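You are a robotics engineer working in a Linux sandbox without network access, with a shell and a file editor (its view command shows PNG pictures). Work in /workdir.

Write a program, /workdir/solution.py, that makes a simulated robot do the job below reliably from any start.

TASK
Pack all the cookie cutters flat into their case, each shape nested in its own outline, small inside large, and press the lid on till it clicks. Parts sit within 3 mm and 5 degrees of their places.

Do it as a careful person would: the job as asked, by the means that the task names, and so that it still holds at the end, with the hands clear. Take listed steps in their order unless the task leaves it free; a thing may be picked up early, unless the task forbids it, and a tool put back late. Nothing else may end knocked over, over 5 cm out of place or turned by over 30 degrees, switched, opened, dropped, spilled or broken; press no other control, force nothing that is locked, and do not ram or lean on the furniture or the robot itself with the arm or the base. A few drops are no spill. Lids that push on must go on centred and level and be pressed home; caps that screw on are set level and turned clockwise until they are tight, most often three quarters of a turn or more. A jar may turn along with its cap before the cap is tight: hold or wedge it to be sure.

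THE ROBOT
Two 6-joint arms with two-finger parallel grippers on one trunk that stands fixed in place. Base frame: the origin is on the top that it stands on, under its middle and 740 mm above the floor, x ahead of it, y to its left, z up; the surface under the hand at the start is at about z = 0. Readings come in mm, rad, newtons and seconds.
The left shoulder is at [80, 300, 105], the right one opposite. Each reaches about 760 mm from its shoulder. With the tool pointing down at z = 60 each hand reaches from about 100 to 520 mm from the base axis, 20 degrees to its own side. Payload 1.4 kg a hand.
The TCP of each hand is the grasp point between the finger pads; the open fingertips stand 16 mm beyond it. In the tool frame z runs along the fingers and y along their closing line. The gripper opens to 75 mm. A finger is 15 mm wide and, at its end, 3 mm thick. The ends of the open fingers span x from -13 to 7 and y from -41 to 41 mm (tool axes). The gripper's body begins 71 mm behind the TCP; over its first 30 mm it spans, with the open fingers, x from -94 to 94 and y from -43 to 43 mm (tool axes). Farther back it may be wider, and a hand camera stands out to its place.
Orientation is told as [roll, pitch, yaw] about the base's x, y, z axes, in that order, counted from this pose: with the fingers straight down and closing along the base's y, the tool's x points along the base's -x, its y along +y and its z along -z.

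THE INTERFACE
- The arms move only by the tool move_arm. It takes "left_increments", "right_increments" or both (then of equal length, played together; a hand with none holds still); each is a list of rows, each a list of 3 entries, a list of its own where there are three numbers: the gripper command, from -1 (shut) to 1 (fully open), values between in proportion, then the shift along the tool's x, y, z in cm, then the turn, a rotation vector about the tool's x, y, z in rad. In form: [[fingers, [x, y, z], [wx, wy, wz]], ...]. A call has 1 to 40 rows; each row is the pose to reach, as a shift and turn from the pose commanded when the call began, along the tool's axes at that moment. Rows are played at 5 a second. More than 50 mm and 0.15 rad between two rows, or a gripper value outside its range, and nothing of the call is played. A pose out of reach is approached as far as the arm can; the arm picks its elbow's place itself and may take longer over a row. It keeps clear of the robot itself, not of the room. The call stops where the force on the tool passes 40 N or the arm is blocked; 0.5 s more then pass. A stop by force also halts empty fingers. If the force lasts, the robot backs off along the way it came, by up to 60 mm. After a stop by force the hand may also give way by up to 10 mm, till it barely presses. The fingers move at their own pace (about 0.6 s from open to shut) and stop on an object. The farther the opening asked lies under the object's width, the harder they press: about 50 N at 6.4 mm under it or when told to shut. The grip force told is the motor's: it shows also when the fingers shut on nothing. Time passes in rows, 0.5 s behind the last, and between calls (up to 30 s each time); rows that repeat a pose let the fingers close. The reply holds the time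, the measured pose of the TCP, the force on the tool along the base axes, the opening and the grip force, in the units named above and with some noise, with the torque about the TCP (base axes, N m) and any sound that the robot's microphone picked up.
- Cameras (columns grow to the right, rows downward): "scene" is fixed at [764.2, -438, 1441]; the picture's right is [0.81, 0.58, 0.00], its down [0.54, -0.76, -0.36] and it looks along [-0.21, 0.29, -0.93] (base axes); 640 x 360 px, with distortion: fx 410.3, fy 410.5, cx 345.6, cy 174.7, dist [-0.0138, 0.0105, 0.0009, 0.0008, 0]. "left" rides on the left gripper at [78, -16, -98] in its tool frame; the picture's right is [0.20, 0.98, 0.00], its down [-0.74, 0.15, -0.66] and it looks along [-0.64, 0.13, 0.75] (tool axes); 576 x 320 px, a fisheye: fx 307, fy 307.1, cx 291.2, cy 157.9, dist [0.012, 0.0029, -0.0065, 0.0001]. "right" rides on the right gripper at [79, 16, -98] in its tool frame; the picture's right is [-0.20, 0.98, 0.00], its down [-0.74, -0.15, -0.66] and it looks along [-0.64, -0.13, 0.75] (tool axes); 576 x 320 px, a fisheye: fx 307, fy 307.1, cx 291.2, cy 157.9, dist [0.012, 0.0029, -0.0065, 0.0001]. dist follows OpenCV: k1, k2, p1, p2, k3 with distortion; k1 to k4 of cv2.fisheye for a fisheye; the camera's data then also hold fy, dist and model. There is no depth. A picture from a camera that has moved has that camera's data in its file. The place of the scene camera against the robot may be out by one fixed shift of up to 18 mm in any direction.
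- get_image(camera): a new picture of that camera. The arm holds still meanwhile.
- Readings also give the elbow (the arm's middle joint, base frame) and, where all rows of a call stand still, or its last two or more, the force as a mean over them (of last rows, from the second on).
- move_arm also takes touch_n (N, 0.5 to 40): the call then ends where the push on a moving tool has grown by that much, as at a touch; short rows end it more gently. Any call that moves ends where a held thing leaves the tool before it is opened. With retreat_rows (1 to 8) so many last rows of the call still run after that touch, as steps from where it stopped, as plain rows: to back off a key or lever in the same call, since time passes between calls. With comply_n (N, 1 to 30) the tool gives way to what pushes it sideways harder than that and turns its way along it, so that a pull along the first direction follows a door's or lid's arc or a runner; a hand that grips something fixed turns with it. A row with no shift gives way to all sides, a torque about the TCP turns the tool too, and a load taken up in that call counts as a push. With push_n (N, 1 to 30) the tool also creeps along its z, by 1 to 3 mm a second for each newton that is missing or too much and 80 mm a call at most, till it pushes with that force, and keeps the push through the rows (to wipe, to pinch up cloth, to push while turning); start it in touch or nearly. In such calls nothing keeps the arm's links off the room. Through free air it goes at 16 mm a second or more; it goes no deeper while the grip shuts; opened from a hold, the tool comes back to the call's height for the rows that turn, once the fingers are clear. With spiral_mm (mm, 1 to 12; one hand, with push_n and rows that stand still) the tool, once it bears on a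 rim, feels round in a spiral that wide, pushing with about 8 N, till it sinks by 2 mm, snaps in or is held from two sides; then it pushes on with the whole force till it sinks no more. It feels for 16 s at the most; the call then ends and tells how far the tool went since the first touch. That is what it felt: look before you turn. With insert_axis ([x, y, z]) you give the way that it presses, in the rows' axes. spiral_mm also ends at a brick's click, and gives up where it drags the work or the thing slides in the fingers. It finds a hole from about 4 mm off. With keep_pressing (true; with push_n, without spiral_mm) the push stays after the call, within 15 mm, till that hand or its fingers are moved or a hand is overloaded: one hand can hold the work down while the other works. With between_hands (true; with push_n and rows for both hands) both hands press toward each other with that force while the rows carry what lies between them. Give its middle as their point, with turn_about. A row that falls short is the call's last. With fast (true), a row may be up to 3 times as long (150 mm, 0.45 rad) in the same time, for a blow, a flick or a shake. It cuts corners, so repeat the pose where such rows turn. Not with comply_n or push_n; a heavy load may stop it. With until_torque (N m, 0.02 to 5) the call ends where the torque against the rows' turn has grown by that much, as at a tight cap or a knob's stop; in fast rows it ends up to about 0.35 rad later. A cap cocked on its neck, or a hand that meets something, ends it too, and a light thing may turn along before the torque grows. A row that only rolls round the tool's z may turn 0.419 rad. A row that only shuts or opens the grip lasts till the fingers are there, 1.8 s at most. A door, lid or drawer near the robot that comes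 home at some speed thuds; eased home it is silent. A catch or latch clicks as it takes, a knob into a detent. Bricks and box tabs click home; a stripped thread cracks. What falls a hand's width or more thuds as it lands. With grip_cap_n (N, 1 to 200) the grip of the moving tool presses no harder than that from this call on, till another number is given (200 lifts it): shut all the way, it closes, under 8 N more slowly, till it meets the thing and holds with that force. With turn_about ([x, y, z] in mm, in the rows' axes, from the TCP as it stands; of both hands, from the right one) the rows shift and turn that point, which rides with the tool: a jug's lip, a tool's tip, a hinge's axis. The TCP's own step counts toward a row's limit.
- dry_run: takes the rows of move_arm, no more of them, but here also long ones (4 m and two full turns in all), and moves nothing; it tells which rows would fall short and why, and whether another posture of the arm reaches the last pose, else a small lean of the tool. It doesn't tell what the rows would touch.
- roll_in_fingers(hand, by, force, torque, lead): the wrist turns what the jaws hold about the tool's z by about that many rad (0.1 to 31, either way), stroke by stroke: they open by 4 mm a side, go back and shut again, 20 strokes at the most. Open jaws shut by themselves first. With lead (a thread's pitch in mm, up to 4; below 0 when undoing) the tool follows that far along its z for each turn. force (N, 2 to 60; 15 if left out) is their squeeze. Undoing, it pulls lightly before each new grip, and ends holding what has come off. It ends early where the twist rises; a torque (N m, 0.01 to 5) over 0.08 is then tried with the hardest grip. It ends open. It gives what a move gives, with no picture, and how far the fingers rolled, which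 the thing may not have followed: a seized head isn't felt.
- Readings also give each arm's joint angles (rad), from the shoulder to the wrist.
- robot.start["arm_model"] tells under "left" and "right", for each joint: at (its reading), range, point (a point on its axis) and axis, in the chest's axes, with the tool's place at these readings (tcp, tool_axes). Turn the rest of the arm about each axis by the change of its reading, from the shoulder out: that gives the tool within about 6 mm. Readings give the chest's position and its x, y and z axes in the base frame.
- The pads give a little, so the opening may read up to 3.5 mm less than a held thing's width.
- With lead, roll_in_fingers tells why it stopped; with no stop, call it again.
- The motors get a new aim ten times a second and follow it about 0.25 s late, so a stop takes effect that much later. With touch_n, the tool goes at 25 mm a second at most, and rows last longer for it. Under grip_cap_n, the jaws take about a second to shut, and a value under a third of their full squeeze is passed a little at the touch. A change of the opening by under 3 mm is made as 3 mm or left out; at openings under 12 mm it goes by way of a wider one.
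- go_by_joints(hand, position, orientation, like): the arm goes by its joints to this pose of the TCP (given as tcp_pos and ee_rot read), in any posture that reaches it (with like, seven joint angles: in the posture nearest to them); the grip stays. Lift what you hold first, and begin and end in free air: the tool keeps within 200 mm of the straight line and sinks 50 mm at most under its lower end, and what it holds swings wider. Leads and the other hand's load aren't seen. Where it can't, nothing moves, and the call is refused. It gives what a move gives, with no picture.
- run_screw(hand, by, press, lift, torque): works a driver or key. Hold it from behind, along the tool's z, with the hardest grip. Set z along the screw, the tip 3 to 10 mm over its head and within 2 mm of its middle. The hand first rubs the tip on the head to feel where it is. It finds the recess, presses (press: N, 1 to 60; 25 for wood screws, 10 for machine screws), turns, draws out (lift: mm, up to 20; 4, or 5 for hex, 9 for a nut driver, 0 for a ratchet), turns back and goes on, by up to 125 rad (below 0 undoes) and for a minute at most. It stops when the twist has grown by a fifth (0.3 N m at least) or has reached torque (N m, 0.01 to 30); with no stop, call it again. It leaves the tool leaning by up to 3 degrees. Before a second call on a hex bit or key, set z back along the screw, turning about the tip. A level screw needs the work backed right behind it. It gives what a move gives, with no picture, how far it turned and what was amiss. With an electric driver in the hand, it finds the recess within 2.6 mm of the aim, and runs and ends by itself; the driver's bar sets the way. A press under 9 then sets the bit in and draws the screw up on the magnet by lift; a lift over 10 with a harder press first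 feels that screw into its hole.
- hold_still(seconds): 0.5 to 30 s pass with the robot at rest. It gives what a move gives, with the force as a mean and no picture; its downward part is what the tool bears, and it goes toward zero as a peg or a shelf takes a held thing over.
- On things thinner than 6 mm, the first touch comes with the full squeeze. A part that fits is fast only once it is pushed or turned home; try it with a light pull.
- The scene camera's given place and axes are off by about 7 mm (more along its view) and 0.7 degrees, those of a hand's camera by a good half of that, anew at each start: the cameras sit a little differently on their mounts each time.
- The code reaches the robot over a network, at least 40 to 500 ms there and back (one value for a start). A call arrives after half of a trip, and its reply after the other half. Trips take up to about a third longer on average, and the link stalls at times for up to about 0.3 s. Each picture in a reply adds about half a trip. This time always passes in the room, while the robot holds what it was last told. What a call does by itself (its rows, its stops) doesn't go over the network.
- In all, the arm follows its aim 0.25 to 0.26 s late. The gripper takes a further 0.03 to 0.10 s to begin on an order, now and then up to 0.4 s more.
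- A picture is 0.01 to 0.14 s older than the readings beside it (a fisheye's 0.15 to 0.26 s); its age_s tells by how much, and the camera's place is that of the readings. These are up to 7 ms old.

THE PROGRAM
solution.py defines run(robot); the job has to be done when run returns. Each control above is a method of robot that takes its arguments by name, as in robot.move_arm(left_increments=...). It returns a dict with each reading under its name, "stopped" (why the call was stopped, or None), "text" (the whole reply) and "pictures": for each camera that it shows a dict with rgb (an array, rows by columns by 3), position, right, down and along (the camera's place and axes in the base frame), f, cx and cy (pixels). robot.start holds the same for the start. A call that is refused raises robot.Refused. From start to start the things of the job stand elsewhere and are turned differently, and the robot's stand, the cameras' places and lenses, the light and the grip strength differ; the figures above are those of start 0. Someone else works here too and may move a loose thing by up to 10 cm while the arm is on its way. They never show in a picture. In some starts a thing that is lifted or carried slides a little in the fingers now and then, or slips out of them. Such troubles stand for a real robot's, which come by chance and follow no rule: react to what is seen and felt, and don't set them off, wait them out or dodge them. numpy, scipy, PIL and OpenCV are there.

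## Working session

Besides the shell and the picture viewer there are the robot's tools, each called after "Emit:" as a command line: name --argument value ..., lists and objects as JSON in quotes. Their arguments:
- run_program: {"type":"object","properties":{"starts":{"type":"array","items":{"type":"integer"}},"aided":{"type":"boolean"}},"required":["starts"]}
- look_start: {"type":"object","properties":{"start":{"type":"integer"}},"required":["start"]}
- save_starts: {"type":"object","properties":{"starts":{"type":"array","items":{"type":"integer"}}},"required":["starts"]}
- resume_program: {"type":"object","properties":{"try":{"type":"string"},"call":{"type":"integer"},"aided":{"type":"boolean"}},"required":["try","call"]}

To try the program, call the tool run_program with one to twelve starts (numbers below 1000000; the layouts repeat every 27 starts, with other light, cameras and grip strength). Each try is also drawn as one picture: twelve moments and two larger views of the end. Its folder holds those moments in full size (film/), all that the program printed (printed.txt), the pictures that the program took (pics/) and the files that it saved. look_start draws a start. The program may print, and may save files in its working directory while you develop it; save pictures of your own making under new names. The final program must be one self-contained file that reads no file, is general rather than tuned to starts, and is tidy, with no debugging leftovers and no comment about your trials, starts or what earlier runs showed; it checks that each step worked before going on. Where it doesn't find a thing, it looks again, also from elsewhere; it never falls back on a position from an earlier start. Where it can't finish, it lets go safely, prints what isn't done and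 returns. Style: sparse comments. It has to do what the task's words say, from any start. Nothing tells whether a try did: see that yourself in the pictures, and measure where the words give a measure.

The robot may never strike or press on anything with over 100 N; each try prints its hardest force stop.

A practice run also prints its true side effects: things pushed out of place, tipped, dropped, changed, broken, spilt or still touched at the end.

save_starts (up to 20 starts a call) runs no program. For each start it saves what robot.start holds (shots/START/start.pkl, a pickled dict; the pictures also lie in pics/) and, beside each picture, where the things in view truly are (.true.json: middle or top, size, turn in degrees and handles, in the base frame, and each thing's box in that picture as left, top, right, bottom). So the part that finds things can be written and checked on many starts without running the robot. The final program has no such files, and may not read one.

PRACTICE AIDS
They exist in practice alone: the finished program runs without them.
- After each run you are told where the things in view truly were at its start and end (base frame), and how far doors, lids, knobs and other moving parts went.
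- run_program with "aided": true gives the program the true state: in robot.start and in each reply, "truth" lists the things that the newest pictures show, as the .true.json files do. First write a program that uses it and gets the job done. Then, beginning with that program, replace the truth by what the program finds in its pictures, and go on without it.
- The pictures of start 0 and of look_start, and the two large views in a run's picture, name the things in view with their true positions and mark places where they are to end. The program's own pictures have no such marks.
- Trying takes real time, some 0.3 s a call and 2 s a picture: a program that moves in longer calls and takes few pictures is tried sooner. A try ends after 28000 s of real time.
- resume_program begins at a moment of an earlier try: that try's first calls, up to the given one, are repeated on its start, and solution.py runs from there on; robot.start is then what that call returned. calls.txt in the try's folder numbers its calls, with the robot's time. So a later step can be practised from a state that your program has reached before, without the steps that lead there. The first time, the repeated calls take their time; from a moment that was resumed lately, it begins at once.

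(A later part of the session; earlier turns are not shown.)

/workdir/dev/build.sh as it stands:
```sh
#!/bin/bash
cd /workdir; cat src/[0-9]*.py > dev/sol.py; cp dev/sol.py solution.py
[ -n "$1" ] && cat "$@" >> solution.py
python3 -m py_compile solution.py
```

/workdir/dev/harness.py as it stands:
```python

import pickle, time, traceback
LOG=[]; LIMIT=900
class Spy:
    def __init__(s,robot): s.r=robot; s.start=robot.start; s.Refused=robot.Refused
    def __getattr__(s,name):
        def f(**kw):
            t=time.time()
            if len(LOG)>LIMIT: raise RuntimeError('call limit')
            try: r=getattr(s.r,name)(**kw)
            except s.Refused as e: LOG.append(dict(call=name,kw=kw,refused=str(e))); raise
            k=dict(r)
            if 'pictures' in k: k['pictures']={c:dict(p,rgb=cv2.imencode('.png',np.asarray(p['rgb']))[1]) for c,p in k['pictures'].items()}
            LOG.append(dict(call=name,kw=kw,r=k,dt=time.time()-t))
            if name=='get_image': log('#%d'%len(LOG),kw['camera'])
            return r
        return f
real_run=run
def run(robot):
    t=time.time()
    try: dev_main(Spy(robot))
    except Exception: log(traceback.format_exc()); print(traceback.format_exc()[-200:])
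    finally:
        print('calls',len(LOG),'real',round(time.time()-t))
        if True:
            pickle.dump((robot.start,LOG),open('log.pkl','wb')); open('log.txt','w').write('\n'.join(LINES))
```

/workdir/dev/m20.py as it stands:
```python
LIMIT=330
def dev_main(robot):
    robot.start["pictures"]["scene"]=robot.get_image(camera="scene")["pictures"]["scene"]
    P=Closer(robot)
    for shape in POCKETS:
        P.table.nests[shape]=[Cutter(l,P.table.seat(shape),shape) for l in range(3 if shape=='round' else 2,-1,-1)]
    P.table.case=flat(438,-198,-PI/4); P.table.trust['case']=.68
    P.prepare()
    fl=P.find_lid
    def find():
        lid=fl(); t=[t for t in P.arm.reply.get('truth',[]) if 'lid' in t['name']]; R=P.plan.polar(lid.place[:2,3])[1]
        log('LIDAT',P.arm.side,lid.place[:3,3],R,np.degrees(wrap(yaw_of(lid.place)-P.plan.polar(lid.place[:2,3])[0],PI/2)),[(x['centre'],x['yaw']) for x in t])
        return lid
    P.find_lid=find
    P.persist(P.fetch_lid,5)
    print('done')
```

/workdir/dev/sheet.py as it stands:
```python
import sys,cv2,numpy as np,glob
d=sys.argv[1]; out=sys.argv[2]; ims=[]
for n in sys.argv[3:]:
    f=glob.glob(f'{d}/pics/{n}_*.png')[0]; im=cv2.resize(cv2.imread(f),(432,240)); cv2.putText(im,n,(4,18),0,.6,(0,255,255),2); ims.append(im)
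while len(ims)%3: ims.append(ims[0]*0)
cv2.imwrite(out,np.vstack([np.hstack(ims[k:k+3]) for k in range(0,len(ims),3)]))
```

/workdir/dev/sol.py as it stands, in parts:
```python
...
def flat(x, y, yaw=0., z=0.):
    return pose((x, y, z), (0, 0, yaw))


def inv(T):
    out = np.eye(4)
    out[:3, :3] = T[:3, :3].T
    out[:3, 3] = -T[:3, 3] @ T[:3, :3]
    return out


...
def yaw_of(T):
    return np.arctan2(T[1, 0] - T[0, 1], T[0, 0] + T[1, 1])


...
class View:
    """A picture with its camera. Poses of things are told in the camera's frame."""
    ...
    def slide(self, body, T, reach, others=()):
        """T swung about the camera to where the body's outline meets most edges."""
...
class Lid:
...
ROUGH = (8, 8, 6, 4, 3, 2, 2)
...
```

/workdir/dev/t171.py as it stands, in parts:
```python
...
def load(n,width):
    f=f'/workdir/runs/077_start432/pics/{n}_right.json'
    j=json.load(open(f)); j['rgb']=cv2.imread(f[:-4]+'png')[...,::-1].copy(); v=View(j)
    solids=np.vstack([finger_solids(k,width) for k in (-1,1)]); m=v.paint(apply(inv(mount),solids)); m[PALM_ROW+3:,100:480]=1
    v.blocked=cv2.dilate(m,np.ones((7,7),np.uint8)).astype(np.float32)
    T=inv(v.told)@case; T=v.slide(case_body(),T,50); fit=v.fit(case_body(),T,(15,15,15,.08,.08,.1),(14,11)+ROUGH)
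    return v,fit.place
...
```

```bash
cd /workdir && python3 - <<'E'
import cv2,glob,numpy as np,json
F=sorted(glob.glob('runs/082_start469/pics/*_scene.png'),key=lambda f:int(f.split('/')[-1].split('_')[0]))
for f in F:
    im=cv2.imread(f).astype(float); b,g,r=im[...,0],im[...,1],im[...,2]
    m=((r>1.6*g)&(r>1.6*b)&(r>70)).astype(np.uint8)
    n,l,st,c=cv2.connectedComponentsWithStats(m); k=1+np.argmax(st[1:,4])
    print(f.split('/')[-1],st[k],c[k].round(1))
E
grep STOP runs/083_start469/log.txt | cut -c200-520; grep -E 'LIDAT|pick|take|TROUBLE|dragged' runs/083_start469/log.txt | cut -c1-200
```

```text
000_scene.png [ 132  171  115  117 7595] [188.4 228.7]
006_scene.png [ 132  171  115  117 7600] [188.4 228.7]
029_scene.png [ 132  171  115  117 7597] [188.4 228.7]
030_scene.png [ 132  171  115  117 7596] [188.4 228.7]
035_scene.png [ 132  171  115  117 7593] [188.4 228.7]
069_scene.png [ 132  171  115  117 7597] [188.4 228.7]
106_scene.png [ 132  171  115  117 7597] [188.4 228.7]
154_scene.png [ 132  171  115  117 7594] [188.4 228.7]
167_scene.png [ 132  171  115  117 7595] [188.4 228.7]
198_scene.png [ 132  171  115  117 7592] [188.4 228.7]
211_scene.png [ 132  171  115  117 7596] [188.4 228.7]
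244_scene.png [ 132  171  115  117 7597] [188.4 228.7]
268_scene.png [ 132  171  115  117 7592] [188.4 228.7]
294_scene.png [ 132  171  115  117 7584] [188.4 228.7]
344_scene.png [ 132  171  115  117 7592] [188.4 228.7]
398_scene.png [ 132  171  115  117 7589] [188.4 228.7]
422_scene.png [ 132  171  115  117 7594] [188.4 228.7]
479_scene.png [ 132  171  115  117 7583] [188.4 228.6]
485_scene.png [ 132  171  115  117 7594] [188.4 228.7]
534_scene.png [ 132  171  115  117 7595] [188.4 228.7]
575_scene.png [ 132  171  115  117 7594] [188.4 228.7]
615_scene.png [ 132  171  115  117 7596] [188.4 228.7]
673_scene.png [ 132  171  115  117 7594] [188.4 228.7]
720_scene.png [ 132  171  115  117 7590] [188.4 228.7]
762_scene.png [ 132  171  115  117 7585] [188.4 228.6]
777_scene.png [ 132  171  115  117 7591] [188.4 228.7]
815_scene.png [ 132  171  115  117 7596] [188.4 228.7]
854_scene.png [ 132  171  115  117 7592] [188.4 228.7]
922_scene.png [ 129  195  118  107 6870] [185.5 246.6]
994_scene.png [ 116  190  121  111 6899] [174.3 243.9]
1027_scene.png [ 115  179  121  123 7731] [174.7 239.6]
1055_scene.png [ 115  180  121  122 7732] [174.4 239.9]
1081_scene.png [ 115  180  121  122 7735] [174.4 240. ]
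1109_scene.png [ 114  180  121  123 7739] [173.8 240.6]
1139_scene.png [ 113  181  122  122 7755] [173.2 241. ]
1168_scene.png [ 115  179  121  123 7726] [174.4 239.6]
1197_scene.png [ 114  180  121  123 7749] [173.3 240.7]
1226_scene.png [ 114  180  121  122 7730] [173.9 239.9]
1257_scene.png [ 114  180  121  122 7743] [173.6 240.2]
s so far: 1 stopped in row 1 (right hand): the held thing left the tool; the commanded pose is now the measured one
LIDAT right [ 836.9 -255.8   -0.4] 778.16 -20.25 [([813.0, -257.0, 21.0], 74.0)]
LIDAT right [ 841.4 -287.9    0. ] 781.53 -10.60 [([818.0, -289.0, 21.0], 81.0)]
pick lid [ 841.4 -287.9    0. ] cost 4.03 q [  13.7 1187.4  981.5 -256.9  221.5 1386.1] tilt 1.32 34.72
take lid 17 0.00 [-0.3 -2.   6. ]
TROUBLE the fingers missed the lid 
LIDAT right [ 846.5 -285.6   -0. ] 786.67 -10.10 [([824.0, -288.0, 21.0], 81.0)]
pick lid [ 846.5 -285.6   -0. ] cost 5.68 q [  13.9 1215.4  925.7 -230.9  224.4 1394.6] tilt 1.32 34.72
TROUBLE the fingers did not get down beside the lid 
LIDAT right [ 844.6 -283.4    0. ] 784.80 -10.29 [([822.0, -287.0, 21.0], 81.0)]
pick lid [ 844.6 -283.4    0. ] cost 4.90 q [  15.1 1203.3  949.3 -243.3  225.6 1396. ] tilt 1.32 34.72
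take lid 17 0.00 [ -0.4   1.6 -10.7]
TROUBLE the fingers missed the lid 
LIDAT right [ 844.7 -279.    -0.1] 785.00 -10.24 [([822.0, -287.0, 21.0], 81.0)]
pick lid [ 844.7 -279.    -0.1] cost 4.99 q [   25.   1205.2   947.9  -241.9  -231.7 -1323.1] tilt 1.32 34.72
take lid 17 0.00 [-5.2 -0.7 -8.4]
TROUBLE the fingers missed the lid 
LIDAT right [ 835.7 -287.9    0.7] 775.81 -10.01 [([823.0, -287.0, 21.0], 81.0)]
pick lid [ 835.7 -287.9    0.7] cost 5.11 q [   12.3  1153.8  1040.5  -288.2  -230.8 -1322.8] tilt 1.32 34.72
take lid 17 0.00 [ -0.3   0.5 -10.8]
TROUBLE the fingers missed the lid 
    if not self.take_lid() and self.nearer_to_idle(Lid(self.table.lid)):
  File "solution.py", line 2526, in take_lid
```

```bash
cd /workdir && python3 - <<'E'
import glob
P=sorted(glob.glob('runs/082_start469/pics/*.png'),key=lambda f:int(f.split('/')[-1].split('_')[0]))
P=[p.split('/')[-1] for p in P if not p.split('/')[-1].startswith('000')]
C=[l.split() for l in open('runs/082_start469/calls.txt') if 'get_image' in l]
print(len(P),len(C))
for p,c in zip(P,C):
    if 840<int(p.split('_')[0])<1010: print(p,c[:2])
E
sed -n '815,876p' runs/082_start469/calls.txt | awk '{printf "%s:%s:%s ",$1,$2,$4}'
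```

```text
279 279
841_right.png ['796', '983.8']
846_right.png ['801', '989.2']
850_right.png ['805', '993.5']
853_right.png ['808', '996.8']
854_scene.png ['809', '997.2']
858_right.png ['813', '1001.5']
862_right.png ['817', '1004.9']
866_right.png ['821', '1008.4']
870_right.png ['825', '1011.7']
874_right.png ['829', '1017.3']
879_right.png ['834', '1027.7']
881_right.png ['836', '1029.8']
902_right.png ['856', '1076.7']
906_right.png ['860', '1082.1']
908_right.png ['862', '1084.5']
922_scene.png ['875', '1121.5']
927_right.png ['880', '1131.4']
932_right.png ['885', '1142.6']
934_right.png ['887', '1144.8']
956_right.png ['908', '1196.6']
971_right.png ['923', '1223.9']
976_right.png ['928', '1233.8']
978_right.png ['930', '1236.0']
994_scene.png ['945', '1287.9']
999_right.png ['950', '1298.2']
1004_right.png ['955', '1309.2']
1006_right.png ['957', '1311.3']
815:1003.8:move_arm 816:1004.7:go_by_joints 817:1004.9:get_image 818:1005.5:dry_run 819:1007.3:move_arm 820:1008.3:go_by_joints 821:1008.4:get_image 822:1009.0:dry_run 823:1010.6:move_arm 824:1011.5:go_by_joints 825:1011.7:get_image 826:1012.1:dry_run 827:1016.2:move_arm 828:1017.1:go_by_joints 829:1017.3:get_image 830:1018.8:dry_run 831:1024.3:move_arm 832:1026.6:move_arm 833:1027.5:go_by_joints 834:1027.7:get_image 835:1029.7:move_arm 836:1029.8:get_image 837:1031.3:move_arm 838:1032.5:move_arm 839:1035.4:move_arm 840:1037.9:move_arm 841:1040.6:move_arm 842:1044.3:move_arm 843:1049.8:move_arm 844:1052.9:move_arm 845:1056.1:move_arm 846:1057.4:move_arm 847:1062.8:move_arm 848:1068.3:move_arm 849:1069.8:move_arm 850:1070.0:dry_run 851:1071.6:move_arm 852:1072.5:go_by_joints 853:1072.7:dry_run 854:1075.6:move_arm 855:1076.5:go_by_joints 856:1076.7:get_image 857:1078.3:dry_run 858:1081.0:move_arm 859:1081.9:go_by_joints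 860:1082.1:get_image 861:1084.3:move_arm 862:1084.5:get_image 863:1087.5:move_arm 864:1089.9:move_arm 865:1093.6:move_arm 866:1099.1:move_arm 867:1104.2:move_arm 868:1105.4:move_arm 869:1110.9:move_arm 870:1116.4:move_arm 871:1118.5:move_arm 872:1118.7:dry_run 873:1120.3:move_arm 874:1121.3:go_by_joints 875:1121.5:get_image 876:1122.5:dry_run 
```

```bash
cd /workdir && dev/build.sh dev/harness.py dev/m20.py
```

```text
(no output)
```

Emit:
resume_program --try "082_start469" --call 825 --aided true

```text
start 469: the program ran to its end; ended at 1200 s after 101 calls; force stops 0; side effects: cc lid is still touched; picture: runs/084_start469/film.png
truly, at the start (base frame, mm): large star cutter middle [237.0, 108.0, 11.0], turned -69.0 degrees; medium star cutter middle [253.0, -218.0, 11.0], turned -123.0 degrees; small star cutter middle [430.0, 23.0, 11.0], turned -77.0 degrees; large heart cutter middle [543.0, -349.0, 11.0], turned -152.0 degrees; medium heart cutter middle [513.0, -69.0, 11.0], turned 150.0 degrees; small heart cutter middle [566.0, 0.0, 11.0], turned 61.0 degrees; large round cutter middle [734.0, -546.0, 11.0], turned 82.0 degrees; medium round cutter middle [299.0, -389.0, 11.0], turned 68.0 degrees; small round cutter middle [435.0, -495.0, 11.0], turned 180.0 degrees; tiny round cutter middle [302.0, -92.0, 11.0], turned 95.0 degrees; large square cutter middle [363.0, -335.0, 11.0], turned 63.0 degrees; medium square cutter middle [143.0, -267.0, 11.0], turned 49.0 degrees; small square cutter middle [373.0, -12.0, 11.0], turned -151.0 degrees; cutter case lid middle [791.0, -276.0, 21.0], turned 71.0 degrees; cookie cutter case middle [438.0, -198.0, 18.0], turned -45.0 degrees
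truly, at the end (base frame, mm): large star cutter middle [441.0, -136.0, 19.0], turned -117.0 degrees; medium star cutter middle [436.0, -135.0, 19.0], turned 99.0 degrees; small star cutter middle [439.0, -132.0, 19.0], turned 26.0 degrees; large heart cutter middle [501.0, -198.0, 19.0], turned -45.0 degrees; medium heart cutter middle [503.0, -198.0, 19.0], turned -45.0 degrees; small heart cutter middle [504.0, -197.0, 19.0], turned -45.0 degrees; large round cutter middle [374.0, -198.0, 19.0], turned 35.0 degrees; medium round cutter middle [375.0, -198.0, 19.0], turned 40.0 degrees; small round cutter middle [375.0, -198.0, 19.0], turned 134.0 degrees; tiny round cutter middle [375.0, -198.0, 19.0], turned 54.0 degrees; large square cutter middle [439.0, -262.0, 19.0], turned -45.0 degrees; medium square cutter middle [438.0, -262.0, 19.0], turned 135.0 degrees; small square cutter middle [438.0, -262.0, 19.0], turned -136.0 degrees; cutter case lid middle [404.0, -619.0, 85.0], turned 24.0 degrees; cookie cutter case middle [438.0, -198.0, 18.0], turned -45.0 degrees
done
calls 101 real 181
```

```bash
cd /workdir && cp dev/final_082.py solution.py; grep -vE '^(#|tip|survey)' runs/084_start469/log.txt | cut -c1-200 | sed -n '12,100p'; python3 dev/sheet.py runs/082_start469 pics/s469b.png 874 879 881 902 906 908; ls runs/082_start469/film
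```

```text
follow [  3.5 -12.5  27.8   4.6  -7.6 -17.7] [ 1  0  1  0  0 -1]
follow [-6.1  2.9 -3.1  6.6  8.4 -0.9] [-1  1 -1 -1  1  1]
lid 0.98 146 [ 44.2  -3.   -7.7   8.4  -5.7 -13.1]
LIDAT right [ 814.7 -275.9   -0.4] 755.13 -20.96 [([791.0, -276.0, 21.0], 71.0)]
pick lid [ 814.7 -275.9   -0.4] cost 6.77 q [  17.  1088.8 1028.2 -135.5   91.9  865.4] tilt 1.25 46.00
follow [ 1.  -1.6  2.   2.4  4.2 -1.7] [ 1  1 -1 -1  1 -1]
lid 0.90 103 [-2.  -2.4  1.8 -0.8 -8.4 -7.4]
follow [ 2.9 -3.3  3.4 -1.5  2.4  0. ] [-1  1 -1 -1  0  1]
lid 0.82 121 [-1.5 -2.6 -0.5 -1.6 -4.8  4.2]
nudge [ 0.   0.   0.   5.  29.7 13.3] [ 1.1 -3.1  6.5 -4.3 38.7 12.5] [ 0.  0.  0. 12. 14. 16.]
nudge [ 0.   0.   0.   5.9 -5.7  7.1] [-0.5 -0.6  0.   6.  -3.9  4.9] [ 0.   0.   0.  17.  14.  16.7]
follow [ 5.   4.2 -4.6  2.2  2.9  0.8] [-1  1 -1  1 -1 -1]
glide [-0.2 -3.1  1.3] 0.90
follow [ 4.8 -0.4  1.3 -1.1  3.3  0.1] [-1  1 -1  1 -1 -1]
glide [ 0.2  0.2 -1.2] 0.83
follow [ 4.6 -6.5 15.  -7.6  2.6  1.5] [-1  1 -1  1 -1  0]
glide [1.1 0.  0.5] 0.76
follow [ 5.1 -1.4  6.8 -3.2  3.   1.4] [-1  1 -1  1 -1  0]
glide [-0.1 -0.4  0.6] 0.64
follow [  5.1  23.7 -41.5   9.    3.6   1.8] [-1  1 -1  1 -1  0]
glide [-2.6  0.  -1.9] 0.45
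take lid 26 26.30 [ 4.9 -7.2  1.4]
follow [  0.   13.  -24.3 -32.6   1.   17.8] [0 0 0 0 0 0]
STOP : [317.1, -303.0, 220.9] right joints allow a turn about the tool's z of: [1.047, -2.967] chest position: [-0.0, -0.0, 105.2] chest axes: [[1.0, 0.0, 0.0], [0.0, 1.0, 0.0], [0.0, 0.0, 1.0]] stops
follow [  789.4   742.5 -1390.7   643.8    17.4     3.6] [-1 -1  1 -1 -1 -1]
dragged True 26 [ 789.6 -285.9] 0.00 -0.07
follow [-3.9  7.2 -6.8  8.7 -1.7 -0.8] [ 1 -1  1 -1  1  0]
follow [-0.   5.9 -5.9 -0.9 -1.7 -0.2] [ 0 -1 -1  1  0  0]
follow [-1.8  1.6  5.4 -1.5  0.9 -4.3] [ 1 -1 -1  1 -1  1]
lid 0.96 149 [ 18.2 -16.3  -1.7  -0.7  -2.4  -7.9]
LIDAT right [ 811.  -274.2   -0.3] 751.45 -21.28 [([786.0, -273.0, 21.0], 70.0)]
pick lid [ 811.  -274.2   -0.3] cost 6.12 q [  17.6 1068.4 1068.5 -154.6   92.7  870.7] tilt 1.25 46.00
follow [ 4.   0.9  8.4  7.7 -0.5 -3.4] [-1  1 -1 -1  1 -1]
lid 0.90 118 [-0.3 -1.4  1.7 -2.5 -1.6 -4. ]
follow [ 2.3  1.3  3.4  5.5 -1.7 -1.9] [-1  1 -1 -1  1  1]
lid 0.80 107 [-0.5 -2.4  0.  -0.9 -1.6  0.5]
nudge [  0.    0.    0.  -15.8  22.   13.1] [  1.9  -3.8   7.2 -14.   25.9  16.3] [ 0.  0.  0. 11.  8. 19.]
follow [ 4.4 -2.5 10.9 -8.3  5.   1.6] [-1  1 -1  1 -1 -1]
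glide [ 0.9 -2.4  1.5] 0.96
follow [  5.3  -8.   22.6 -15.6   5.8   1.4] [-1  1 -1  1 -1 -1]
glide [ 1.  -0.6 -0.2] 0.88
follow [  5.3  -6.6  18.3 -14.    6.6  -0.2] [-1  1 -1  1 -1 -1]
glide [-0.1  0.1 -0.8] 0.78
follow [  3.2  -5.3  15.4 -10.1   0.4   1.7] [-1  1 -1  1 -1  0]
glide [0.3 0.4 0.2] 0.67
follow [  1.9  12.4 -22.3   3.7   0.9   2.6] [-1  1 -1  1  0  0]
glide [-1.9  1.  -1.9] 0.47
take lid 26 26.30 [ 3.2 -8.5 -3.7]
follow [  0.   21.1 -42.1  -9.2  -1.6  15.7] [0 0 0 0 0 0]
follow [  6.1  -7.3  -7.  -33.4 -25.7  29.8] [-1 -1  1 -1 -1 -1]
dragged True 26 [ 426.9 -627.5] 20.20 14.48
follow [-0.4  1.1 -4.4 -3.7  3.3  0.1] [ 1 -1  1  0  1  0]
follow [ 0.  -3.5  3.8 -7.5  0.1 -0.2] [ 0 -1 -1  1  0  0]
follow [-1.  -3.   6.8 -2.9 -1.8  1.7] [ 1  1 -1  1 -1 -1]
lid 0.97 154 [  1.8   2.1  -1.4  -9.6  11.  -65.9]
LIDAT right [ 428.1 -622.4   -0.2] 489.33 -24.96 [([406.0, -622.0, 21.0], 23.0)]
pick lid [ 428.1 -622.4   -0.2] cost 1.47 q [-720.8  786.9 1075.  1069.     1.4   38.8] tilt 0.30 60
follow [ 4.2 -4.2 -5.5 -5.7 -0.7 -3.7] [-1  1 -1 -1 -1  1]
lid 0.97 143 [-0.  -0.5  0.6 -3.   3.4 -0.1]
follow [ 2.2 -0.  -5.6 -5.2 -2.6 -2. ] [-1  1  0 -1  0  0]
lid 0.97 145 [-0.2 -0.2  0.1  0.   2.4 -1.2]
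at grasp [ 2.8 -2.   1.6 -9.1 -6.8  6.6]
nudge [  0.    0.    4.9   5.6   0.  -30.7] [  0.8  -1.5   2.3   8.8  -1.  -31.4] [ 0.   0.  15.  16.9  0.  16. ]
nudge [ 0.   0.   5.3 -5.1  0.  -3.5] [ 0.1  0.2  0.4 -1.9  0.5 -2.9] [ 0.   0.  16.4 13.5  0.  15.4]
nudge [ 0.   0.   4.6 -3.   0.   0. ] [ 0.1  0.1 -0.1 -0.1 -0.   0. ] [ 0.   0.  19.1 17.8  0.   0. ]
nudge [ 0.   0.   4.6 -2.8  0.   0. ] [ 1.4 -0.4  1.7 -2.9  0.1 -0.3] [ 0.   0.  21.7 21.6  0.   0. ]
at grasp [ 0.3 -0.8  1.  -7.3  4.9 39.7]
take lid 32.40 31.00 [ 0.3 -0.8  1. ]
follow [ 0.   7.8 16.7  9.9  3.4 -0.4] [ 0 -1  0  1  0  0]
held 0.90 137 [  0.    0.9  -0.7   6.8  -3.3 -37.2]
00_0s.png
01_75s.png
02_156s.png
03_341s.png
04_546s.png
05_699s.png
06_874s.png
07_1105s.png
08_1288s.png
09_1501s.png
10_1735s.png
11_2047s.png
```

```bash
cd /workdir/dev && cat > t181.py <<'E'
import json,glob
from sol import *
for n,guess in ((874,(815,-276)),(879,(815,-276)),(881,(815,-276)),(902,(815,-276)),(906,(815,-276)),(908,(815,-276)),(927,(835,-256)),(932,(835,-256))):
    f=f'/workdir/runs/082_start469/pics/{n}_right.json'
    j=json.load(open(f)); j['rgb']=cv2.imread(f[:-4]+'png')[...,::-1].copy(); v=View(j)
    body=Lid(np.eye(4)).body; fits=[]
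    for z in (-30,-15,0,15,30):
      for t in (-.2,0,.2):
        T=v.slide(body,inv(v.told)@flat(*guess,np.radians(71)+t,z),80)
        fits.append(v.fit(body,T,(25,25,25,.1,.1,.1),(14,11)+ROUGH,[]))
    fit=max(fits,key=lambda f:f.count); P=v.told@fit.place
    print(n,round(fit.share,2),fit.count,P[:3,3].round(1),round(np.degrees(yaw_of(P)),1),'cam',v.told[:3,3].round())
E
python3 t181.py; sed -n '/^class Lid/,/^$/p;/def lid_body/,/^$/p' ../src/20_parts.py; grep -n 'KNOB\|LID_' ../src/10_head.py ../src/20_parts.py
```

```text
874 0.84 163 [ 789.4 -277.9  -29.6] 69.1 cam [ 612. -409.  147.]
879 0.81 107 [ 808.9 -279.9  -28.1] 69.1 cam [ 666. -192.   60.]
881 0.78 131 [ 801.4 -279.3  -25.2] 71.0 cam [ 666. -196.   33.]
902 0.95 166 [ 800.4 -264.7  -25.8] 71.0 cam [ 642. -158.  192.]
906 0.9 121 [ 809.7 -261.3  -24.8] 72.2 cam [ 692. -167.   62.]
908 0.52 90 [ 810.8 -273.8  -26.9] 72.2 cam [ 691. -164.   35.]
927 0.87 176 [ 813.3 -258.9  -31.1] 72.0 cam [ 620. -405.  144.]
932 0.7 108 [ 830.4 -258.9  -30.6] 73.5 cam [ 706. -162.   85.]
class LidBody(Body):
    def hides(self, eye, X, beyond):
        t = (LID_TOP - eye[2]) / (X[:, 2] - eye[2])
        hit = eye + t[:, None] * (X - eye)
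        return super().hides(eye, X, beyond) | (t > 0) & (t < min(beyond, .99)) & (np.abs(hit[:, :2]).max(1) < LID_HALF)

def lid_body():
    return LidBody([(square(LID_HALF), LID_HALF - 1, 0., LID_TOP, 'red', 'box'),
                    (circle(KNOB_RADIUS), KNOB_RADIUS - 1, KNOB_FOOT, KNOB_TOP, 'wood', 'box')], 3.5)

../src/20_parts.py:5:LID_HALF, LID_TOP, KNOB_RADIUS, KNOB_FOOT, KNOB_TOP = 100., 13.5, 16.2, 34., 42.
../src/20_parts.py:124:        t = (LID_TOP - eye[2]) / (X[:, 2] - eye[2])
../src/20_parts.py:126:        return super().hides(eye, X, beyond) | (t > 0) & (t < min(beyond, .99)) & (np.abs(hit[:, :2]).max(1) < LID_HALF)
../src/20_parts.py:131:    return LidBody([(square(LID_HALF), LID_HALF - 1, 0., LID_TOP, 'red', 'box'),
../src/20_parts.py:132:                    (circle(KNOB_RADIUS), KNOB_RADIUS - 1, KNOB_FOOT, KNOB_TOP, 'wood', 'box')], 3.5)
```

View /workdir/runs/082_start469/film/07_1105s.png

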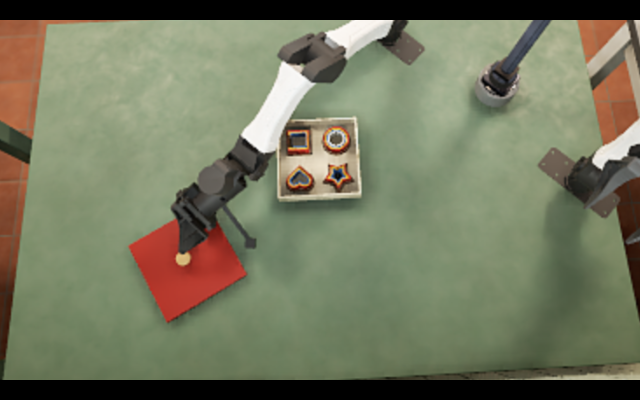

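```bash
cd /workdir && for f in $(grep -l 'push from' runs/*/log.txt); do echo "== $f"; grep -E 'LIDAT|push from|push to|dragged|TROUBLE' $f | cut -c1-150 | head -14; done 2>/dev/null | tail -150
```

```text
LIDAT right [ 818.8 -140.8] 775.34 -8.36 [([816.0, -137.0, 21.0], 94.0)]
push from [-2.1 -8.1 -4.4] [720.2 -22.9  14.3] lid [ 818.8 -140.8] 0.06 775.34
push to [-6.  -4.3 -4.3] [ 697.5 -102.9   11.2] lid [ 814.7 -180.5] 0.34 764.09
LIDAT right [ 825.9 -167.4] 777.28 4.56 [([824.0, -167.0, 21.0], 105.0)]
push from [ 2.7  0.6 -0.3] [ 768.  -304.8    5.6] lid [ 825.9 -167.4] 0.25 777.28
== runs/061_start357/log.txt
LIDAT right [795.3  58. ] 817.82 3.60 [([793.0, 60.0, 21.0], 30.0)]
push from [ 2.1 -1.2  0.6] [775.9 -90.3   3.7] lid [795.3  58. ] 0.52 817.82
push to [-6.6  2.9  2.4] [705.9 -25.2   5.7] lid [765.4  97.8] 0.17 809.77
LIDAT right [783.7  91.2] 822.63 -10.06 [([783.0, 96.0, 21.0], 19.0)]
push from [ 3.3  0.3 -0.8] [740.  -48.3   5.8] lid [783.7  91.2] 0.32 822.63
push to [-8.5  3.7  0.4] [703.4  -3.8   7.7] lid [768.8 117.2] 0.11 822.45
LIDAT right [779.8 113.3] 829.97 -20.41 [([776.0, 123.0, 21.0], 10.0)]
push from [ 0.7  0.2 -1.5] [719.3 -19.2   6.1] lid [779.8 113.3] 0.16 829.97
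push to [-9.4  1.6  0.5] [707.7   1.2   6. ] lid [775.6 122.4] 0.09 830.89
LIDAT right [779.5 115.2] 830.66 -21.39 [([776.0, 125.0, 21.0], 10.0)]
push from [-0.6 -3.7 -0.7] [716.3 -18.3   2.4] lid [779.5 115.2] 0.15 830.66
push to [-8.3  6.3 -2.2] [706.4   5.8  11.4] lid [775.4 124.3] 0.08 831.75
LIDAT right [779.8 118.9] 832.78 -22.65 [([775.0, 129.0, 21.0], 8.0)]
push from [-0.5  0.6 -0.6] [717.3 -11.8   5.9] lid [779.8 118.9] 0.13 832.78
== runs/061_start54/log.txt
LIDAT right [ 822.  -106.8] 786.34 15.81 [([805.0, -118.0, 21.0], 120.0)]
push from [ 0.7  9.  -3.5] [ 801.3 -257.5   14.7] lid [ 822.  -106.8] 0.52 786.34
push to [ 0.4 -0.3  3. ] [ 715.  -171.8    2.5] lid [787.5 -58.3] 0.10 766.77
LIDAT right [831.2 -94.9] 798.19 13.92 [([804.0, -117.0, 21.0], 119.0)]
push from [-1.4 10.  -3.5] [ 808.3 -247.1   15.7] lid [831.2 -94.9] 0.50 798.19
push to [-6.4  9.1 -2.2] [ 728.6 -163.5   13. ] lid [797.7 -45.6] 0.08 780.49
LIDAT right [821.2 -87.9] 790.41 9.90 [([798.0, -105.0, 21.0], 116.0)]
push from [ 0.2  9.6 -2.6] [ 792.5 -236.5   14.7] lid [821.2 -87.9] 0.44 790.41
push to [-8.4  5.4  0.3] [ 725.6 -167.3    8.5] lid [794.2 -46.1] 0.09 777.05
LIDAT right [800.8 -46.5] 783.15 -9.03 [([786.0, -53.0, 21.0], 100.0)]
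push from [-2.3 -7.5 -2.4] [690.1  60.2  12.7] lid [800.8 -46.5] 0.17 783.15
push to [-12.1  -5.9   0.3] [677.3 -15.    8.9] lid [801.1 -86.4] 0.45 771.44
LIDAT right [811.3 -71.4] 785.47 4.04 [([798.0, -82.0, 21.0], 111.0)]
push from [ 0.3  9.4 -3.3] [ 773.6 -216.6   14.7] lid [811.3 -71.4] 0.37 785.47
== runs/062_start33/log.txt
LIDAT right [794.3  57.8] 816.93 3.67 []
push from [-0.  -0.7 -1.6] [774.1 -93.1   5.2] lid [794.3  57.8] 0.52 816.93
push to [-8.8  3.3 -0.4] [704.1   5.2   7.9] lid [770.3 123.1] 0.13 826.86
LIDAT right [787.4 123.5] 841.74 -19.73 []
LIDAT left [798.8 136.6] 756.79 24.38 []
dragged [789.4 141.6] 0.00 -11.27
LIDAT left [810.1 140.8] 766.93 24.90 []
dragged [800.5 141.7] 0.00 -4.21
LIDAT left [818. 139.] 774.99 24.95 []
dragged [802.6 143. ] 0.00 -7.35
LIDAT left [822.4 138.1] 779.50 24.91 []
dragged [809.7 140.2] 0.00 -10.82
LIDAT left [827.3 136.5] 784.62 25.45 []
TROUBLE the fingers missed the lid 
== runs/062_start357/log.txt
LIDAT right [795.6  57.8] 817.98 3.61 []
push from [ 1.5  0.3 -1.9] [774.9 -91.6   6.1] lid [795.6  57.8] 0.52 817.98
push to [-8.8  3.5  0.3] [705.8   5.6   7.6] lid [771.7 123.2] 0.13 827.97
LIDAT right [788.2 124. ] 842.55 -20.07 []
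LIDAT left [799.3 134.2] 757.73 23.43 []
dragged [788.2 139. ] 0.00 -9.68
LIDAT left [808.1 138.6] 765.37 24.10 []
dragged [802.1 141.2] 0.00 -8.52
LIDAT left [820.5 138.1] 777.54 24.31 []
dragged [814.6 136.4] 0.00 -1.60
LIDAT left [826.9 137.2] 784.00 24.40 []
dragged [816.1 136.8] 0.00 -10.87
LIDAT left [833.1 136.3] 790.30 24.28 []
TROUBLE the fingers missed the lid 
== runs/064_start33/log.txt
LIDAT right [793.7  59.1] 816.92 3.73 [([793.0, 60.0, 21.0], 30.0)]
push from [ 0.9 -1.6 -0.4] [774.2 -90.8   3.8] lid [793.7  59.1] 0.52 816.92
push to [-7.9 10.9 -3.9] [713.3  -5.7  16.1] lid [771.4 114.5] 0.19 823.41
LIDAT right [788.2 114.8] 838.10 -16.48 [([783.0, 125.0, 21.0], 14.0)]
push from [-0.6 -0.4 -1. ] [735.6 -23.3   5.2] lid [788.2 114.8] 0.23 838.10
push to [-16.6   3.    1.2] [714.2  24.9   6.8] lid [783.  144.3] 0.06 848.64
LIDAT right [783.1 136.6] 844.70 -24.04 [([780.0, 146.0, 21.0], 8.0)]
LIDAT left [797.6 148.5] 753.15 20.17 [([780.0, 146.0, 21.0], 8.0)]
dragged True [799.2 150.6] 0.00 7.66
LIDAT left [813.4 149.2] 768.45 21.39 [([798.0, 145.0, 21.0], 9.0)]
dragged True [814.6 148.8] 0.30 6.70
LIDAT left [822.9 147.2] 778.19 22.05 [([811.0, 145.0, 21.0], 10.0)]
dragged False [821.3 145.7] 0.00 10.89
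LIDAT left [834.  145.7] 789.39 21.57 [([822.0, 146.0, 21.0], 10.0)]
== runs/069_start33/log.txt
LIDAT right [794.1  58.3] 816.89 3.65 [([793.0, 60.0, 21.0], 30.0)]
push from [-0.5 -1.3 -0.7] [774.5 -92.9   4.1] lid [794.1  58.3] 0.52 816.89
push to [-9.1  7.5 -2.8] [704.9   5.8  12.7] lid [770.  123.6] 0.13 826.83
LIDAT right [787.3 122.5] 841.15 -20.17 [([782.0, 133.0, 21.0], 11.0)]
LIDAT left [799.8 134.8] 758.14 23.72 [([782.0, 133.0, 21.0], 11.0)]
dragged True 17 [787.4 137.5] 0.00 4.97
LIDAT left [785.1 127.4] 745.45 29.16 [([768.0, 125.0, 21.0], 15.0)]
dragged True 28 [733.8 149. ] 0.00 9.75
LIDAT left [738.7 128.9] 700.03 35.95 [([724.0, 130.0, 21.0], 21.0)]
dragged True 32 [530.4 265.5] 32.20 -4.77
LIDAT left [526.9 266.5] 468.25 34.51 [([514.0, 267.0, 21.0], 30.0)]
TROUBLE the lid does not come down on the table 
TROUBLE the lid does not come down on the table 
TROUBLE the lid does not come down on the table 
== runs/069_start357/log.txt
LIDAT right [795.4  57.4] 817.59 3.73 [([793.0, 60.0, 21.0], 30.0)]
push from [ 2.8 -0.9 -1.2] [774.5 -90.8   4.7] lid [795.4  57.4] 0.52 817.59
push to [-8.3  3.8  0.4] [705.8   5.5   7.7] lid [771.4 122.7] 0.13 827.43
LIDAT right [788.5 123.7] 842.70 -20.05 [([782.0, 134.0, 21.0], 11.0)]
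LIDAT left [798.7 133.4] 757.28 23.55 [([782.0, 134.0, 21.0], 11.0)]
dragged True 17 [798.1 134.1] 0.00 9.88
LIDAT left [799.8 126.1] 760.01 29.34 [([776.0, 123.0, 21.0], 15.0)]
TROUBLE the fingers missed the lid 
LIDAT right [796.3 106.7] 841.09 -13.99 [([775.0, 115.0, 21.0], 16.0)]
push from [ 0.1  5.9 -0.7] [769.7 -26.1  11.1] lid [796.3 106.7] 0.26 841.09
push to [-21.8   7.2   0.4] [752.1   9.4  11.6] lid [789.8 135.9] 0.14 850.03
LIDAT right [777.6 119.6] 831.23 -17.76 [([772.0, 128.0, 21.0], 13.0)]
LIDAT left [790.7 128.9] 750.47 26.74 [([772.0, 128.0, 21.0], 13.0)]
dragged True 28 [770.2 134.5] 0.00 8.59
== runs/070_start33/log.txt
LIDAT right [794.1  58.7] 817.15 3.67 [([793.0, 60.0, 21.0], 30.0)]
push from [ 0.1 -0.7 -1.8] [773.9 -92.2   5.3] lid [794.1  58.7] 0.52 817.15
push to [-9.7  4.2 -0.6] [704.8   5.4   8.7] lid [770.1 124. ] 0.13 827.07
LIDAT right [787.4 122.7] 841.36 -19.86 [([782.0, 134.0, 21.0], 11.0)]
LIDAT left [800.3 136.3] 758.33 24.27 [([782.0, 134.0, 21.0], 11.0)]
dragged True 26 [573.7 259.3] 0.00 2.70
LIDAT left [598.7 228.8] 543.51 26.92 [([585.0, 229.0, 21.0], 19.0)]
== runs/070_start357/log.txt
LIDAT right [795.1  58.6] 817.85 3.68 [([793.0, 60.0, 21.0], 30.0)]
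push from [ 2.2  0.2 -0. ] [776.1 -89.6   5.3] lid [795.1  58.6] 0.52 817.85
push to [-8.8  3.2  1.4] [706.1   6.4   6.6] lid [771.  123.9] 0.13 827.75
LIDAT right [788.4 124.6] 843.09 -19.93 [([782.0, 135.0, 21.0], 11.0)]
LIDAT left [799.4 134.6] 757.70 23.61 [([782.0, 135.0, 21.0], 11.0)]
dragged True 26 [539.6 250.2] 0.00 -3.89
LIDAT left [580.4 213. ] 527.68 34.58 [([568.0, 213.0, 21.0], 25.0)]
== runs/071_start384/log.txt
push from [-1.3  3.5 -0.8] [789.4 -98.3   8.6] lid [807.8  53. ] 0.51 826.97
push to [-7.9  5.4 -1.6] [703.6  30.5  10.4] lid [782.2 138.3] 0.02 844.89
dragged True 28 [769.3 154.5] 0.00 6.69
dragged True 31 [543.3 278.6] 31.40 -4.18
== runs/072_start411/log.txt
TROUBLE the fingers did not get down beside the small square cutter 
push from [ 1.5 -0.2 -0.9] [780.  -98.9   5.2] lid [798.6  50.7] 0.53 817.51
push to [-6.1  6.2 -2.2] [700.8  13.6  11.3] lid [772.4 125.6] 0.09 829.71
dragged True 26 [522.1 282. ] 24.50 4.29
== runs/083_start469/log.txt
LIDAT right [ 836.9 -255.8   -0.4] 778.16 -20.25 [([813.0, -257.0, 21.0], 74.0)]
push from [-3.5 -2.6  0.1] [ 779.6 -109.7    7.2] lid [ 836.9 -255.8] 1.27 778.16
push to [-8.5 -2.9  0.7] [ 745.2 -193.8    6.6] lid [ 827.7 -304.7] 1.55 767.68
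LIDAT right [ 841.4 -287.9    0. ] 781.53 -10.60 [([818.0, -289.0, 21.0], 81.0)]
TROUBLE the fingers missed the lid 
LIDAT right [ 846.5 -285.6   -0. ] 786.67 -10.10 [([824.0, -288.0, 21.0], 81.0)]
TROUBLE the fingers did not get down beside the lid 
LIDAT right [ 844.6 -283.4    0. ] 784.80 -10.29 [([822.0, -287.0, 21.0], 81.0)]
TROUBLE the fingers missed the lid 
LIDAT right [ 844.7 -279.    -0.1] 785.00 -10.24 [([822.0, -287.0, 21.0], 81.0)]
TROUBLE the fingers missed the lid 
LIDAT right [ 835.7 -287.9    0.7] 775.81 -10.01 [([823.0, -287.0, 21.0], 81.0)]
TROUBLE the fingers missed the lid 
```

```bash
cd /workdir && sed -n '1,215p' src/62_plan.py; sed -n '1,67p' src/40_kin.py
```

```text
# ---------------------------------------------------------------- what stands where

POLE = np.array([[15 - .28 * z, 0, z, 42 if z < 50 else 31] for z in range(0, 900, 20)])
PAD = pose((-2, 0, 12))
GRIP_HEIGHT = 14.


def hand_pose(x, y, z, yaw, tilt, roll=0.):
    """The tool with the middle of its pads at x, y, z, its fingers leaning toward the yaw."""
    return flat(x, y, yaw, z) @ pose(turn=(0, -tilt, 0)) @ flat(0, 0, roll) @ DOWN @ inv(PAD)


@functools.lru_cache(None)
def spans(shape, level):
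    """Where the pads can go on a cutter's outside, closing along y, and the width there."""
    P = dense(outline_of(shape, level), 40)
    middle, first, count = {'star': (0, 0, 10), 'heart': (-2.64, PI / 4, 4),
                            'round': (0, 0, 24), 'square': (0, 0, 4)}[shape]
    found = []
    for yaw in first + np.arange(count) * 2 * PI / count:
        T = flat(0, middle, yaw)
        x, y = ((P - T[:2, 3]) @ T[:2, :2]).T
        y = y[np.abs(x) < 7.5]
        found.append((T @ flat(0, (y.max() + y.min()) / 2), y.max() - y.min()))
    return found


@functools.lru_cache(None)
def bites(shape, level):
    """Where the pads can go on one wall, closing along x from its outside in, and its thickness under them."""
    P, found = outline_of(shape, level), []
    edges, inward = np.roll(P, -1, 0) - P, grown(P, -1) - P
    long = norm(edges) > 22
    for at, way in zip(np.r_[P, (P + edges / 2)[long]], np.r_[inward, edges[long, ::-1] * [-1, 1]]):
        T = flat(*at, np.arctan2(way[1], way[0]))
        x, y = ((np.r_[dense(P, 40), dense(grown(P, -WALL), 40)] - at) @ T[:2, :2]).T
        x = x[(np.abs(y) < 6.6) & (x < 15)]
        if np.ptp(x) < 6.5:
            found.append((T @ flat(x.min(), 0), np.ptp(x)))
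    return found


@functools.lru_cache(None)
def hand_points(side, width):
    """Points on the hand in the tool's frame, each with the room that it wants."""
    rows = []
    for z in (16, 11, 6, 0, -7, -15, -26, -38, -50, -64):
        back, front, thick = (np.interp(-z, -FINGER[:, 0], FINGER[:, k]) for k in (1, 2, 3))
        rows += [(x, way * (width / 2 + y), z, 2.5 + max(-z, 0) / 16)
                 for x in np.linspace(back, front, 3 + (z < -20) * 2) for y in (0, thick + .8) for way in (-1, 1)]
    rows += [(x, y, z, 6) for x in np.linspace(-94, 15, 7) for y in np.linspace(-43, 43, 5) for z in (-71, -101)
             if abs(y) > 40 or x in (-94, 15)]
    aside = 17.5 if side == 'right' else -17.5
    return np.array(rows + [(86, aside, -107, 23), (55, aside / 2, -115, 18), (-44, 0, -130, 45), (-44, 0, -166, 45)])


class Grip:
    """A way to take a thing: its pose in the tool's frame before and after the fingers shut.

    The tool comes down at an offset, back, from the first of these. For a far cutter,
    foot is the place on its wall that the lower fingertip then creeps up to.
    """

    def __init__(self, cost, before, width, opening, after=None, back=np.eye(4), foot=None):
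        self.cost, self.width, self.opening, self.back, self.foot = cost, width, min(opening, 75.), back, foot
        self.open, self.shut = before, before if after is None else after


def best_first(grips):
    return sorted((grip for grip in grips if grip.cost < np.inf), key=lambda grip: grip.cost)[:30]


class Cutter:
    """A cutter; its shape is known once a hand's camera has seen it."""

    def __init__(self, level, place, shape=None):
        self.level, self.place, self.shape, self.faulty = level, place, shape, False

    @property
    def body(self):
        return cutter_body(self.shape, self.level)

    @property
    def outline(self):
        return outline_of(self.shape, self.level)

    @property
    def radius(self):
        return norm(self.outline).max() if self.shape else 39 - 4.5 * self.level

    @property
    def on_side(self):
        return tilt_of(self.place) > 1

    def swap_ends(self):
        self.place = self.place @ pose(HEIGHT * UP, (0, PI, 0))

    def __str__(self):
        return f'{SIZES[self.level]} {self.shape or COLOURS[self.level]} cutter'


class Lid:
    shape, radius = 'lid', LID_HALF * 2 ** .5
    outline = dense(square(LID_HALF), 8)

    def __init__(self, place):
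        self.place, self.body = place, lid_body()

    def __str__(self):
        return 'lid'


class Table:
    """The things on the table. Packed cutters are told in the case's frame, from the innermost on."""

    def __init__(self, arms):
        self.case = self.lid = self.top = self.overhang = None
        self.loose, self.nests = [], {shape: [] for shape in POCKETS}
        self.shifts, self.trust, self.empty_spots = [], {'case': .35, 'lid': .35}, []
        distance = np.min([norm(GRID - arm.chain.base[:2]) for arm in arms], 0)
        self.in_reach = (distance < 850) & (GRID[..., 0] > -90)
        self.bare, self.open_air = np.zeros((2, *GRID.shape[:2]), bool)
        for arm in arms:
            self.open_air[cell(apply(arm.tool(), hand_points(arm.side, 75)[:, :3])[:, :2])] = True
            self.open_air[cell(arm.chain.base[:2] + square(45))] = True

    def shift(self):
        """How far the scene camera stands off its told place, as the working arm sees it."""
        return np.median(self.shifts, axis=0) if self.shifts else np.zeros(2)

    def shift_by(self, step):
        self.shifts = [self.shift() + step]
        self.lid = None if self.lid is None else flat(*step) @ self.lid
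        for cutter in self.loose + self.empty_spots:
            cutter.place, cutter.shape = flat(*step) @ cutter.place, None

    def refine_shift(self, miss):
        before = self.shift()
        self.shifts.append(before + miss)
        self.lid = None if self.lid is None else flat(*self.shift() - before) @ self.lid

    def covers(self, xy, margin=0.):
        covered = np.zeros(xy.shape[:-1], bool)
        for place, half in ((self.lid, LID_HALF), (self.case, CASE_HALF)):
            if place is not None:
                covered |= in_square(xy, place, half + margin)
        return covered

    def update(self, view, balls):
        """Takes in a scene picture; what the robot's balls hide in it stays as it was."""
        top = self.top = TopView(view, flat(*self.shift()) @ view.told, balls)
        outside = cv2.distanceTransform(np.uint8(~convex(top.top | self.open_air)), cv2.DIST_L2, 3) * CELL
        self.overhang = outside * np.where(top.shown, 1, .6)
        for name, (place, share) in (('lid', top.lid), ('case', top.case)):
            known = getattr(self, name)
            if share > self.trust[name]:
                self.trust[name] = min(share, .68)
                if known is None:
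                    setattr(self, name, place)
                elif norm((place - known)[:2, 3]) > 35:
                    log('scene moves', name, share, place[:2, 3], known[:2, 3])  #D
                    turn = wrap(yaw_of(place) - yaw_of(known), PI / 2)
                    setattr(self, name, flat(*place[:2, 3], yaw_of(known) + turn))
        if self.shifts:
            self.bare = np.where(top.hidden, self.bare, top.bare)
            self.list_cutters(top.cutters(self.covers(GRID, 12) | ~self.in_reach))

    def list_cutters(self, spots):
        empty, kept = morph(self.top.bare, cv2.MORPH_ERODE, 30) & ~self.top.hidden, []
        for cutter in self.loose:
            at = cutter.place[:2, 3]
            same = [spot for spot in spots if spot[0] == cutter.level and norm(spot[1] - at) < 36]
            if same and not cutter.shape:
                cutter.place = flat(*same[0][1])
            spots = [spot for spot in spots if all(spot is not other for other in same)]
            if same or not empty[cell(at)]:
                kept.append(cutter)
        kept += [Cutter(level, flat(*xy)) for level, xy in spots
                 if not any(c.level == level and norm(c.place[:2, 3] - xy) < 25 for c in self.empty_spots)]
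        self.loose = [cutter for cutter in kept if self.missing(cutter.level)]

    def add(self, thing, place):
        thing.place = place
        if thing.shape == 'lid':
            self.lid = place
        else:
            self.loose.append(thing)

    def remove(self, thing):
        if thing.shape == 'lid':
            self.lid = None
        else:
            self.loose = [cutter for cutter in self.loose if cutter is not thing]

    def missing(self, level):
        """The shapes of that size that are still to be packed."""
        return [shape for shape, nest in self.nests.items()
                if (level < 3 or shape == 'round') and all(cutter.level != level for cutter in nest)]

    def due(self, cutter):
        """Whether all the smaller ones of its shape are well packed."""
        return not (any(cutter.shape in self.missing(level) for level in range(cutter.level + 1, 4))
                    or any(inner.faulty for inner in self.nests[cutter.shape]))

    def unpack(self, shape):
        """Counts the outermost cutter of a nest as loose again."""
        cutter = self.nests[shape].pop()
        cutter.faulty = False
        self.add(cutter, self.case @ cutter.place)
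        return cutter

    def seat(self, shape, turns=0):
        return flat(*POCKETS[shape], turns * 2 * PI / SYMMETRY[shape], CASE_FLOOR)

    def under(self, cutter, place):
# ---------------------------------------------------------------- the arms

SHOULDER, UPPER_ARM, FOREARM, FOREARM_BEND, WRIST = 20., 264., 252.2, .2402, 73.9
TCP = np.array([44.1, 0., 166.3])
DOWN = pose(turn=(0, PI, 0))
BY_BASE, BY_SHOULDER, BY_WRIST = np.eye(6)[[0, 1, 3]]


class Chain:
    """Kinematics of an arm, with the joints of both arms counted like those of the right one."""

    def __init__(self, start, side):
        model = start['arm_model'][side]
        self.base = np.array(start['chest position']) + np.r_[model['point'][0][:2], model['point'][1][2]]
        limits = np.array(model['range'])[[0, 1, 3, 4, 5, 6]] - np.array([0, 0, 0, 0, PI / 2, 0])[:, None]
        if side == 'left':
            limits[0] = -limits[0, ::-1]
        self.low, self.high = limits.T
        self.low[2] = FOREARM_BEND + .1

    def joints(self, q):
        """Places of the elbow, the wrist's first joint and its middle."""
        a = np.array([q[1], q[1] + q[2] - FOREARM_BEND, q[1] + q[2] + q[3]])
        links = np.array([UPPER_ARM, FOREARM, WRIST])
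        r = SHOULDER + np.cumsum(links * np.sin(a))
        return self.base + np.c_[r * np.cos(q[0]), r * np.sin(q[0]), np.cumsum(links * np.cos(a))]

    def loads(self, q):
        """Measures of the weight that hangs on the shoulder, the elbow and the wrist."""
        elbow, wrist, hand = norm((self.joints(q) - self.base)[:, :2]) * np.r_[np.sign(q[1] + .08), 1, 1]
        hand += 55 * np.sin(q[1] + q[2] + q[3])
        return np.array([hand + .8 * wrist + 1.2 * elbow, hand + .8 * wrist - 1.8 * elbow, hand - wrist]) / 1000

    def forward(self, q):
        T = (pose(self.joints(q)[2], (0, 0, q[0])) @ pose(turn=(0, q[1] + q[2] + q[3], 0))
             @ pose(turn=(q[4], 0, 0)) @ pose(turn=(0, 0, q[5])))
        T[:3, 3] += T[:3, :3] @ TCP
        return T

    def inverse(self, T):
        """Joint angles for a pose; the elbow stays just short of straight where it is too far."""
        w = apply(T, -TCP) - self.base
        swing = np.arctan2(w[1], w[0])
        M = flat(0, 0, -swing)[:3, :3] @ T[:3, :3]
        pitch = np.arctan2(M[0, 2], M[2, 2]) % (2 * PI)
        r, z = np.hypot(*w[:2]) - SHOULDER - WRIST * np.sin(pitch), w[2] - WRIST * np.cos(pitch)
        bend = np.arccos(np.clip((r * r + z * z - UPPER_ARM ** 2 - FOREARM ** 2) / (2 * UPPER_ARM * FOREARM), -1, .989))
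        lift = np.arctan2(r, z) - np.arctan2(FOREARM * np.sin(bend), UPPER_ARM + FOREARM * np.cos(bend))
        return np.array([swing, lift, bend + FOREARM_BEND, pitch - lift - bend - FOREARM_BEND,
                         -np.arcsin(np.clip(M[1, 2], -1, 1)), np.arctan2(M[1, 0], M[1, 1])])

    def jacobian(self, q):
        """Shift and turn of the tool, in its own axes, for each joint."""
        back = inv(self.forward(q))
        return np.array([twist(back @ self.forward(q + 1e-5 * e)) for e in np.eye(6)]).T / 1e-5

    def margin(self, q):
        """How far the joints stay from their ends and the elbow from straight."""
        return min((q - self.low).min(), (self.high - q).min(), (q[2] - FOREARM_BEND - .12) / 2)


def read_pose(reply, side):
    T = pose(reply[side + '_tcp_pos'])
    T[:3, :3] = Rotation.from_euler('xyz', reply[side + '_ee_rot']).as_matrix() @ DOWN[:3, :3]
    return T
```

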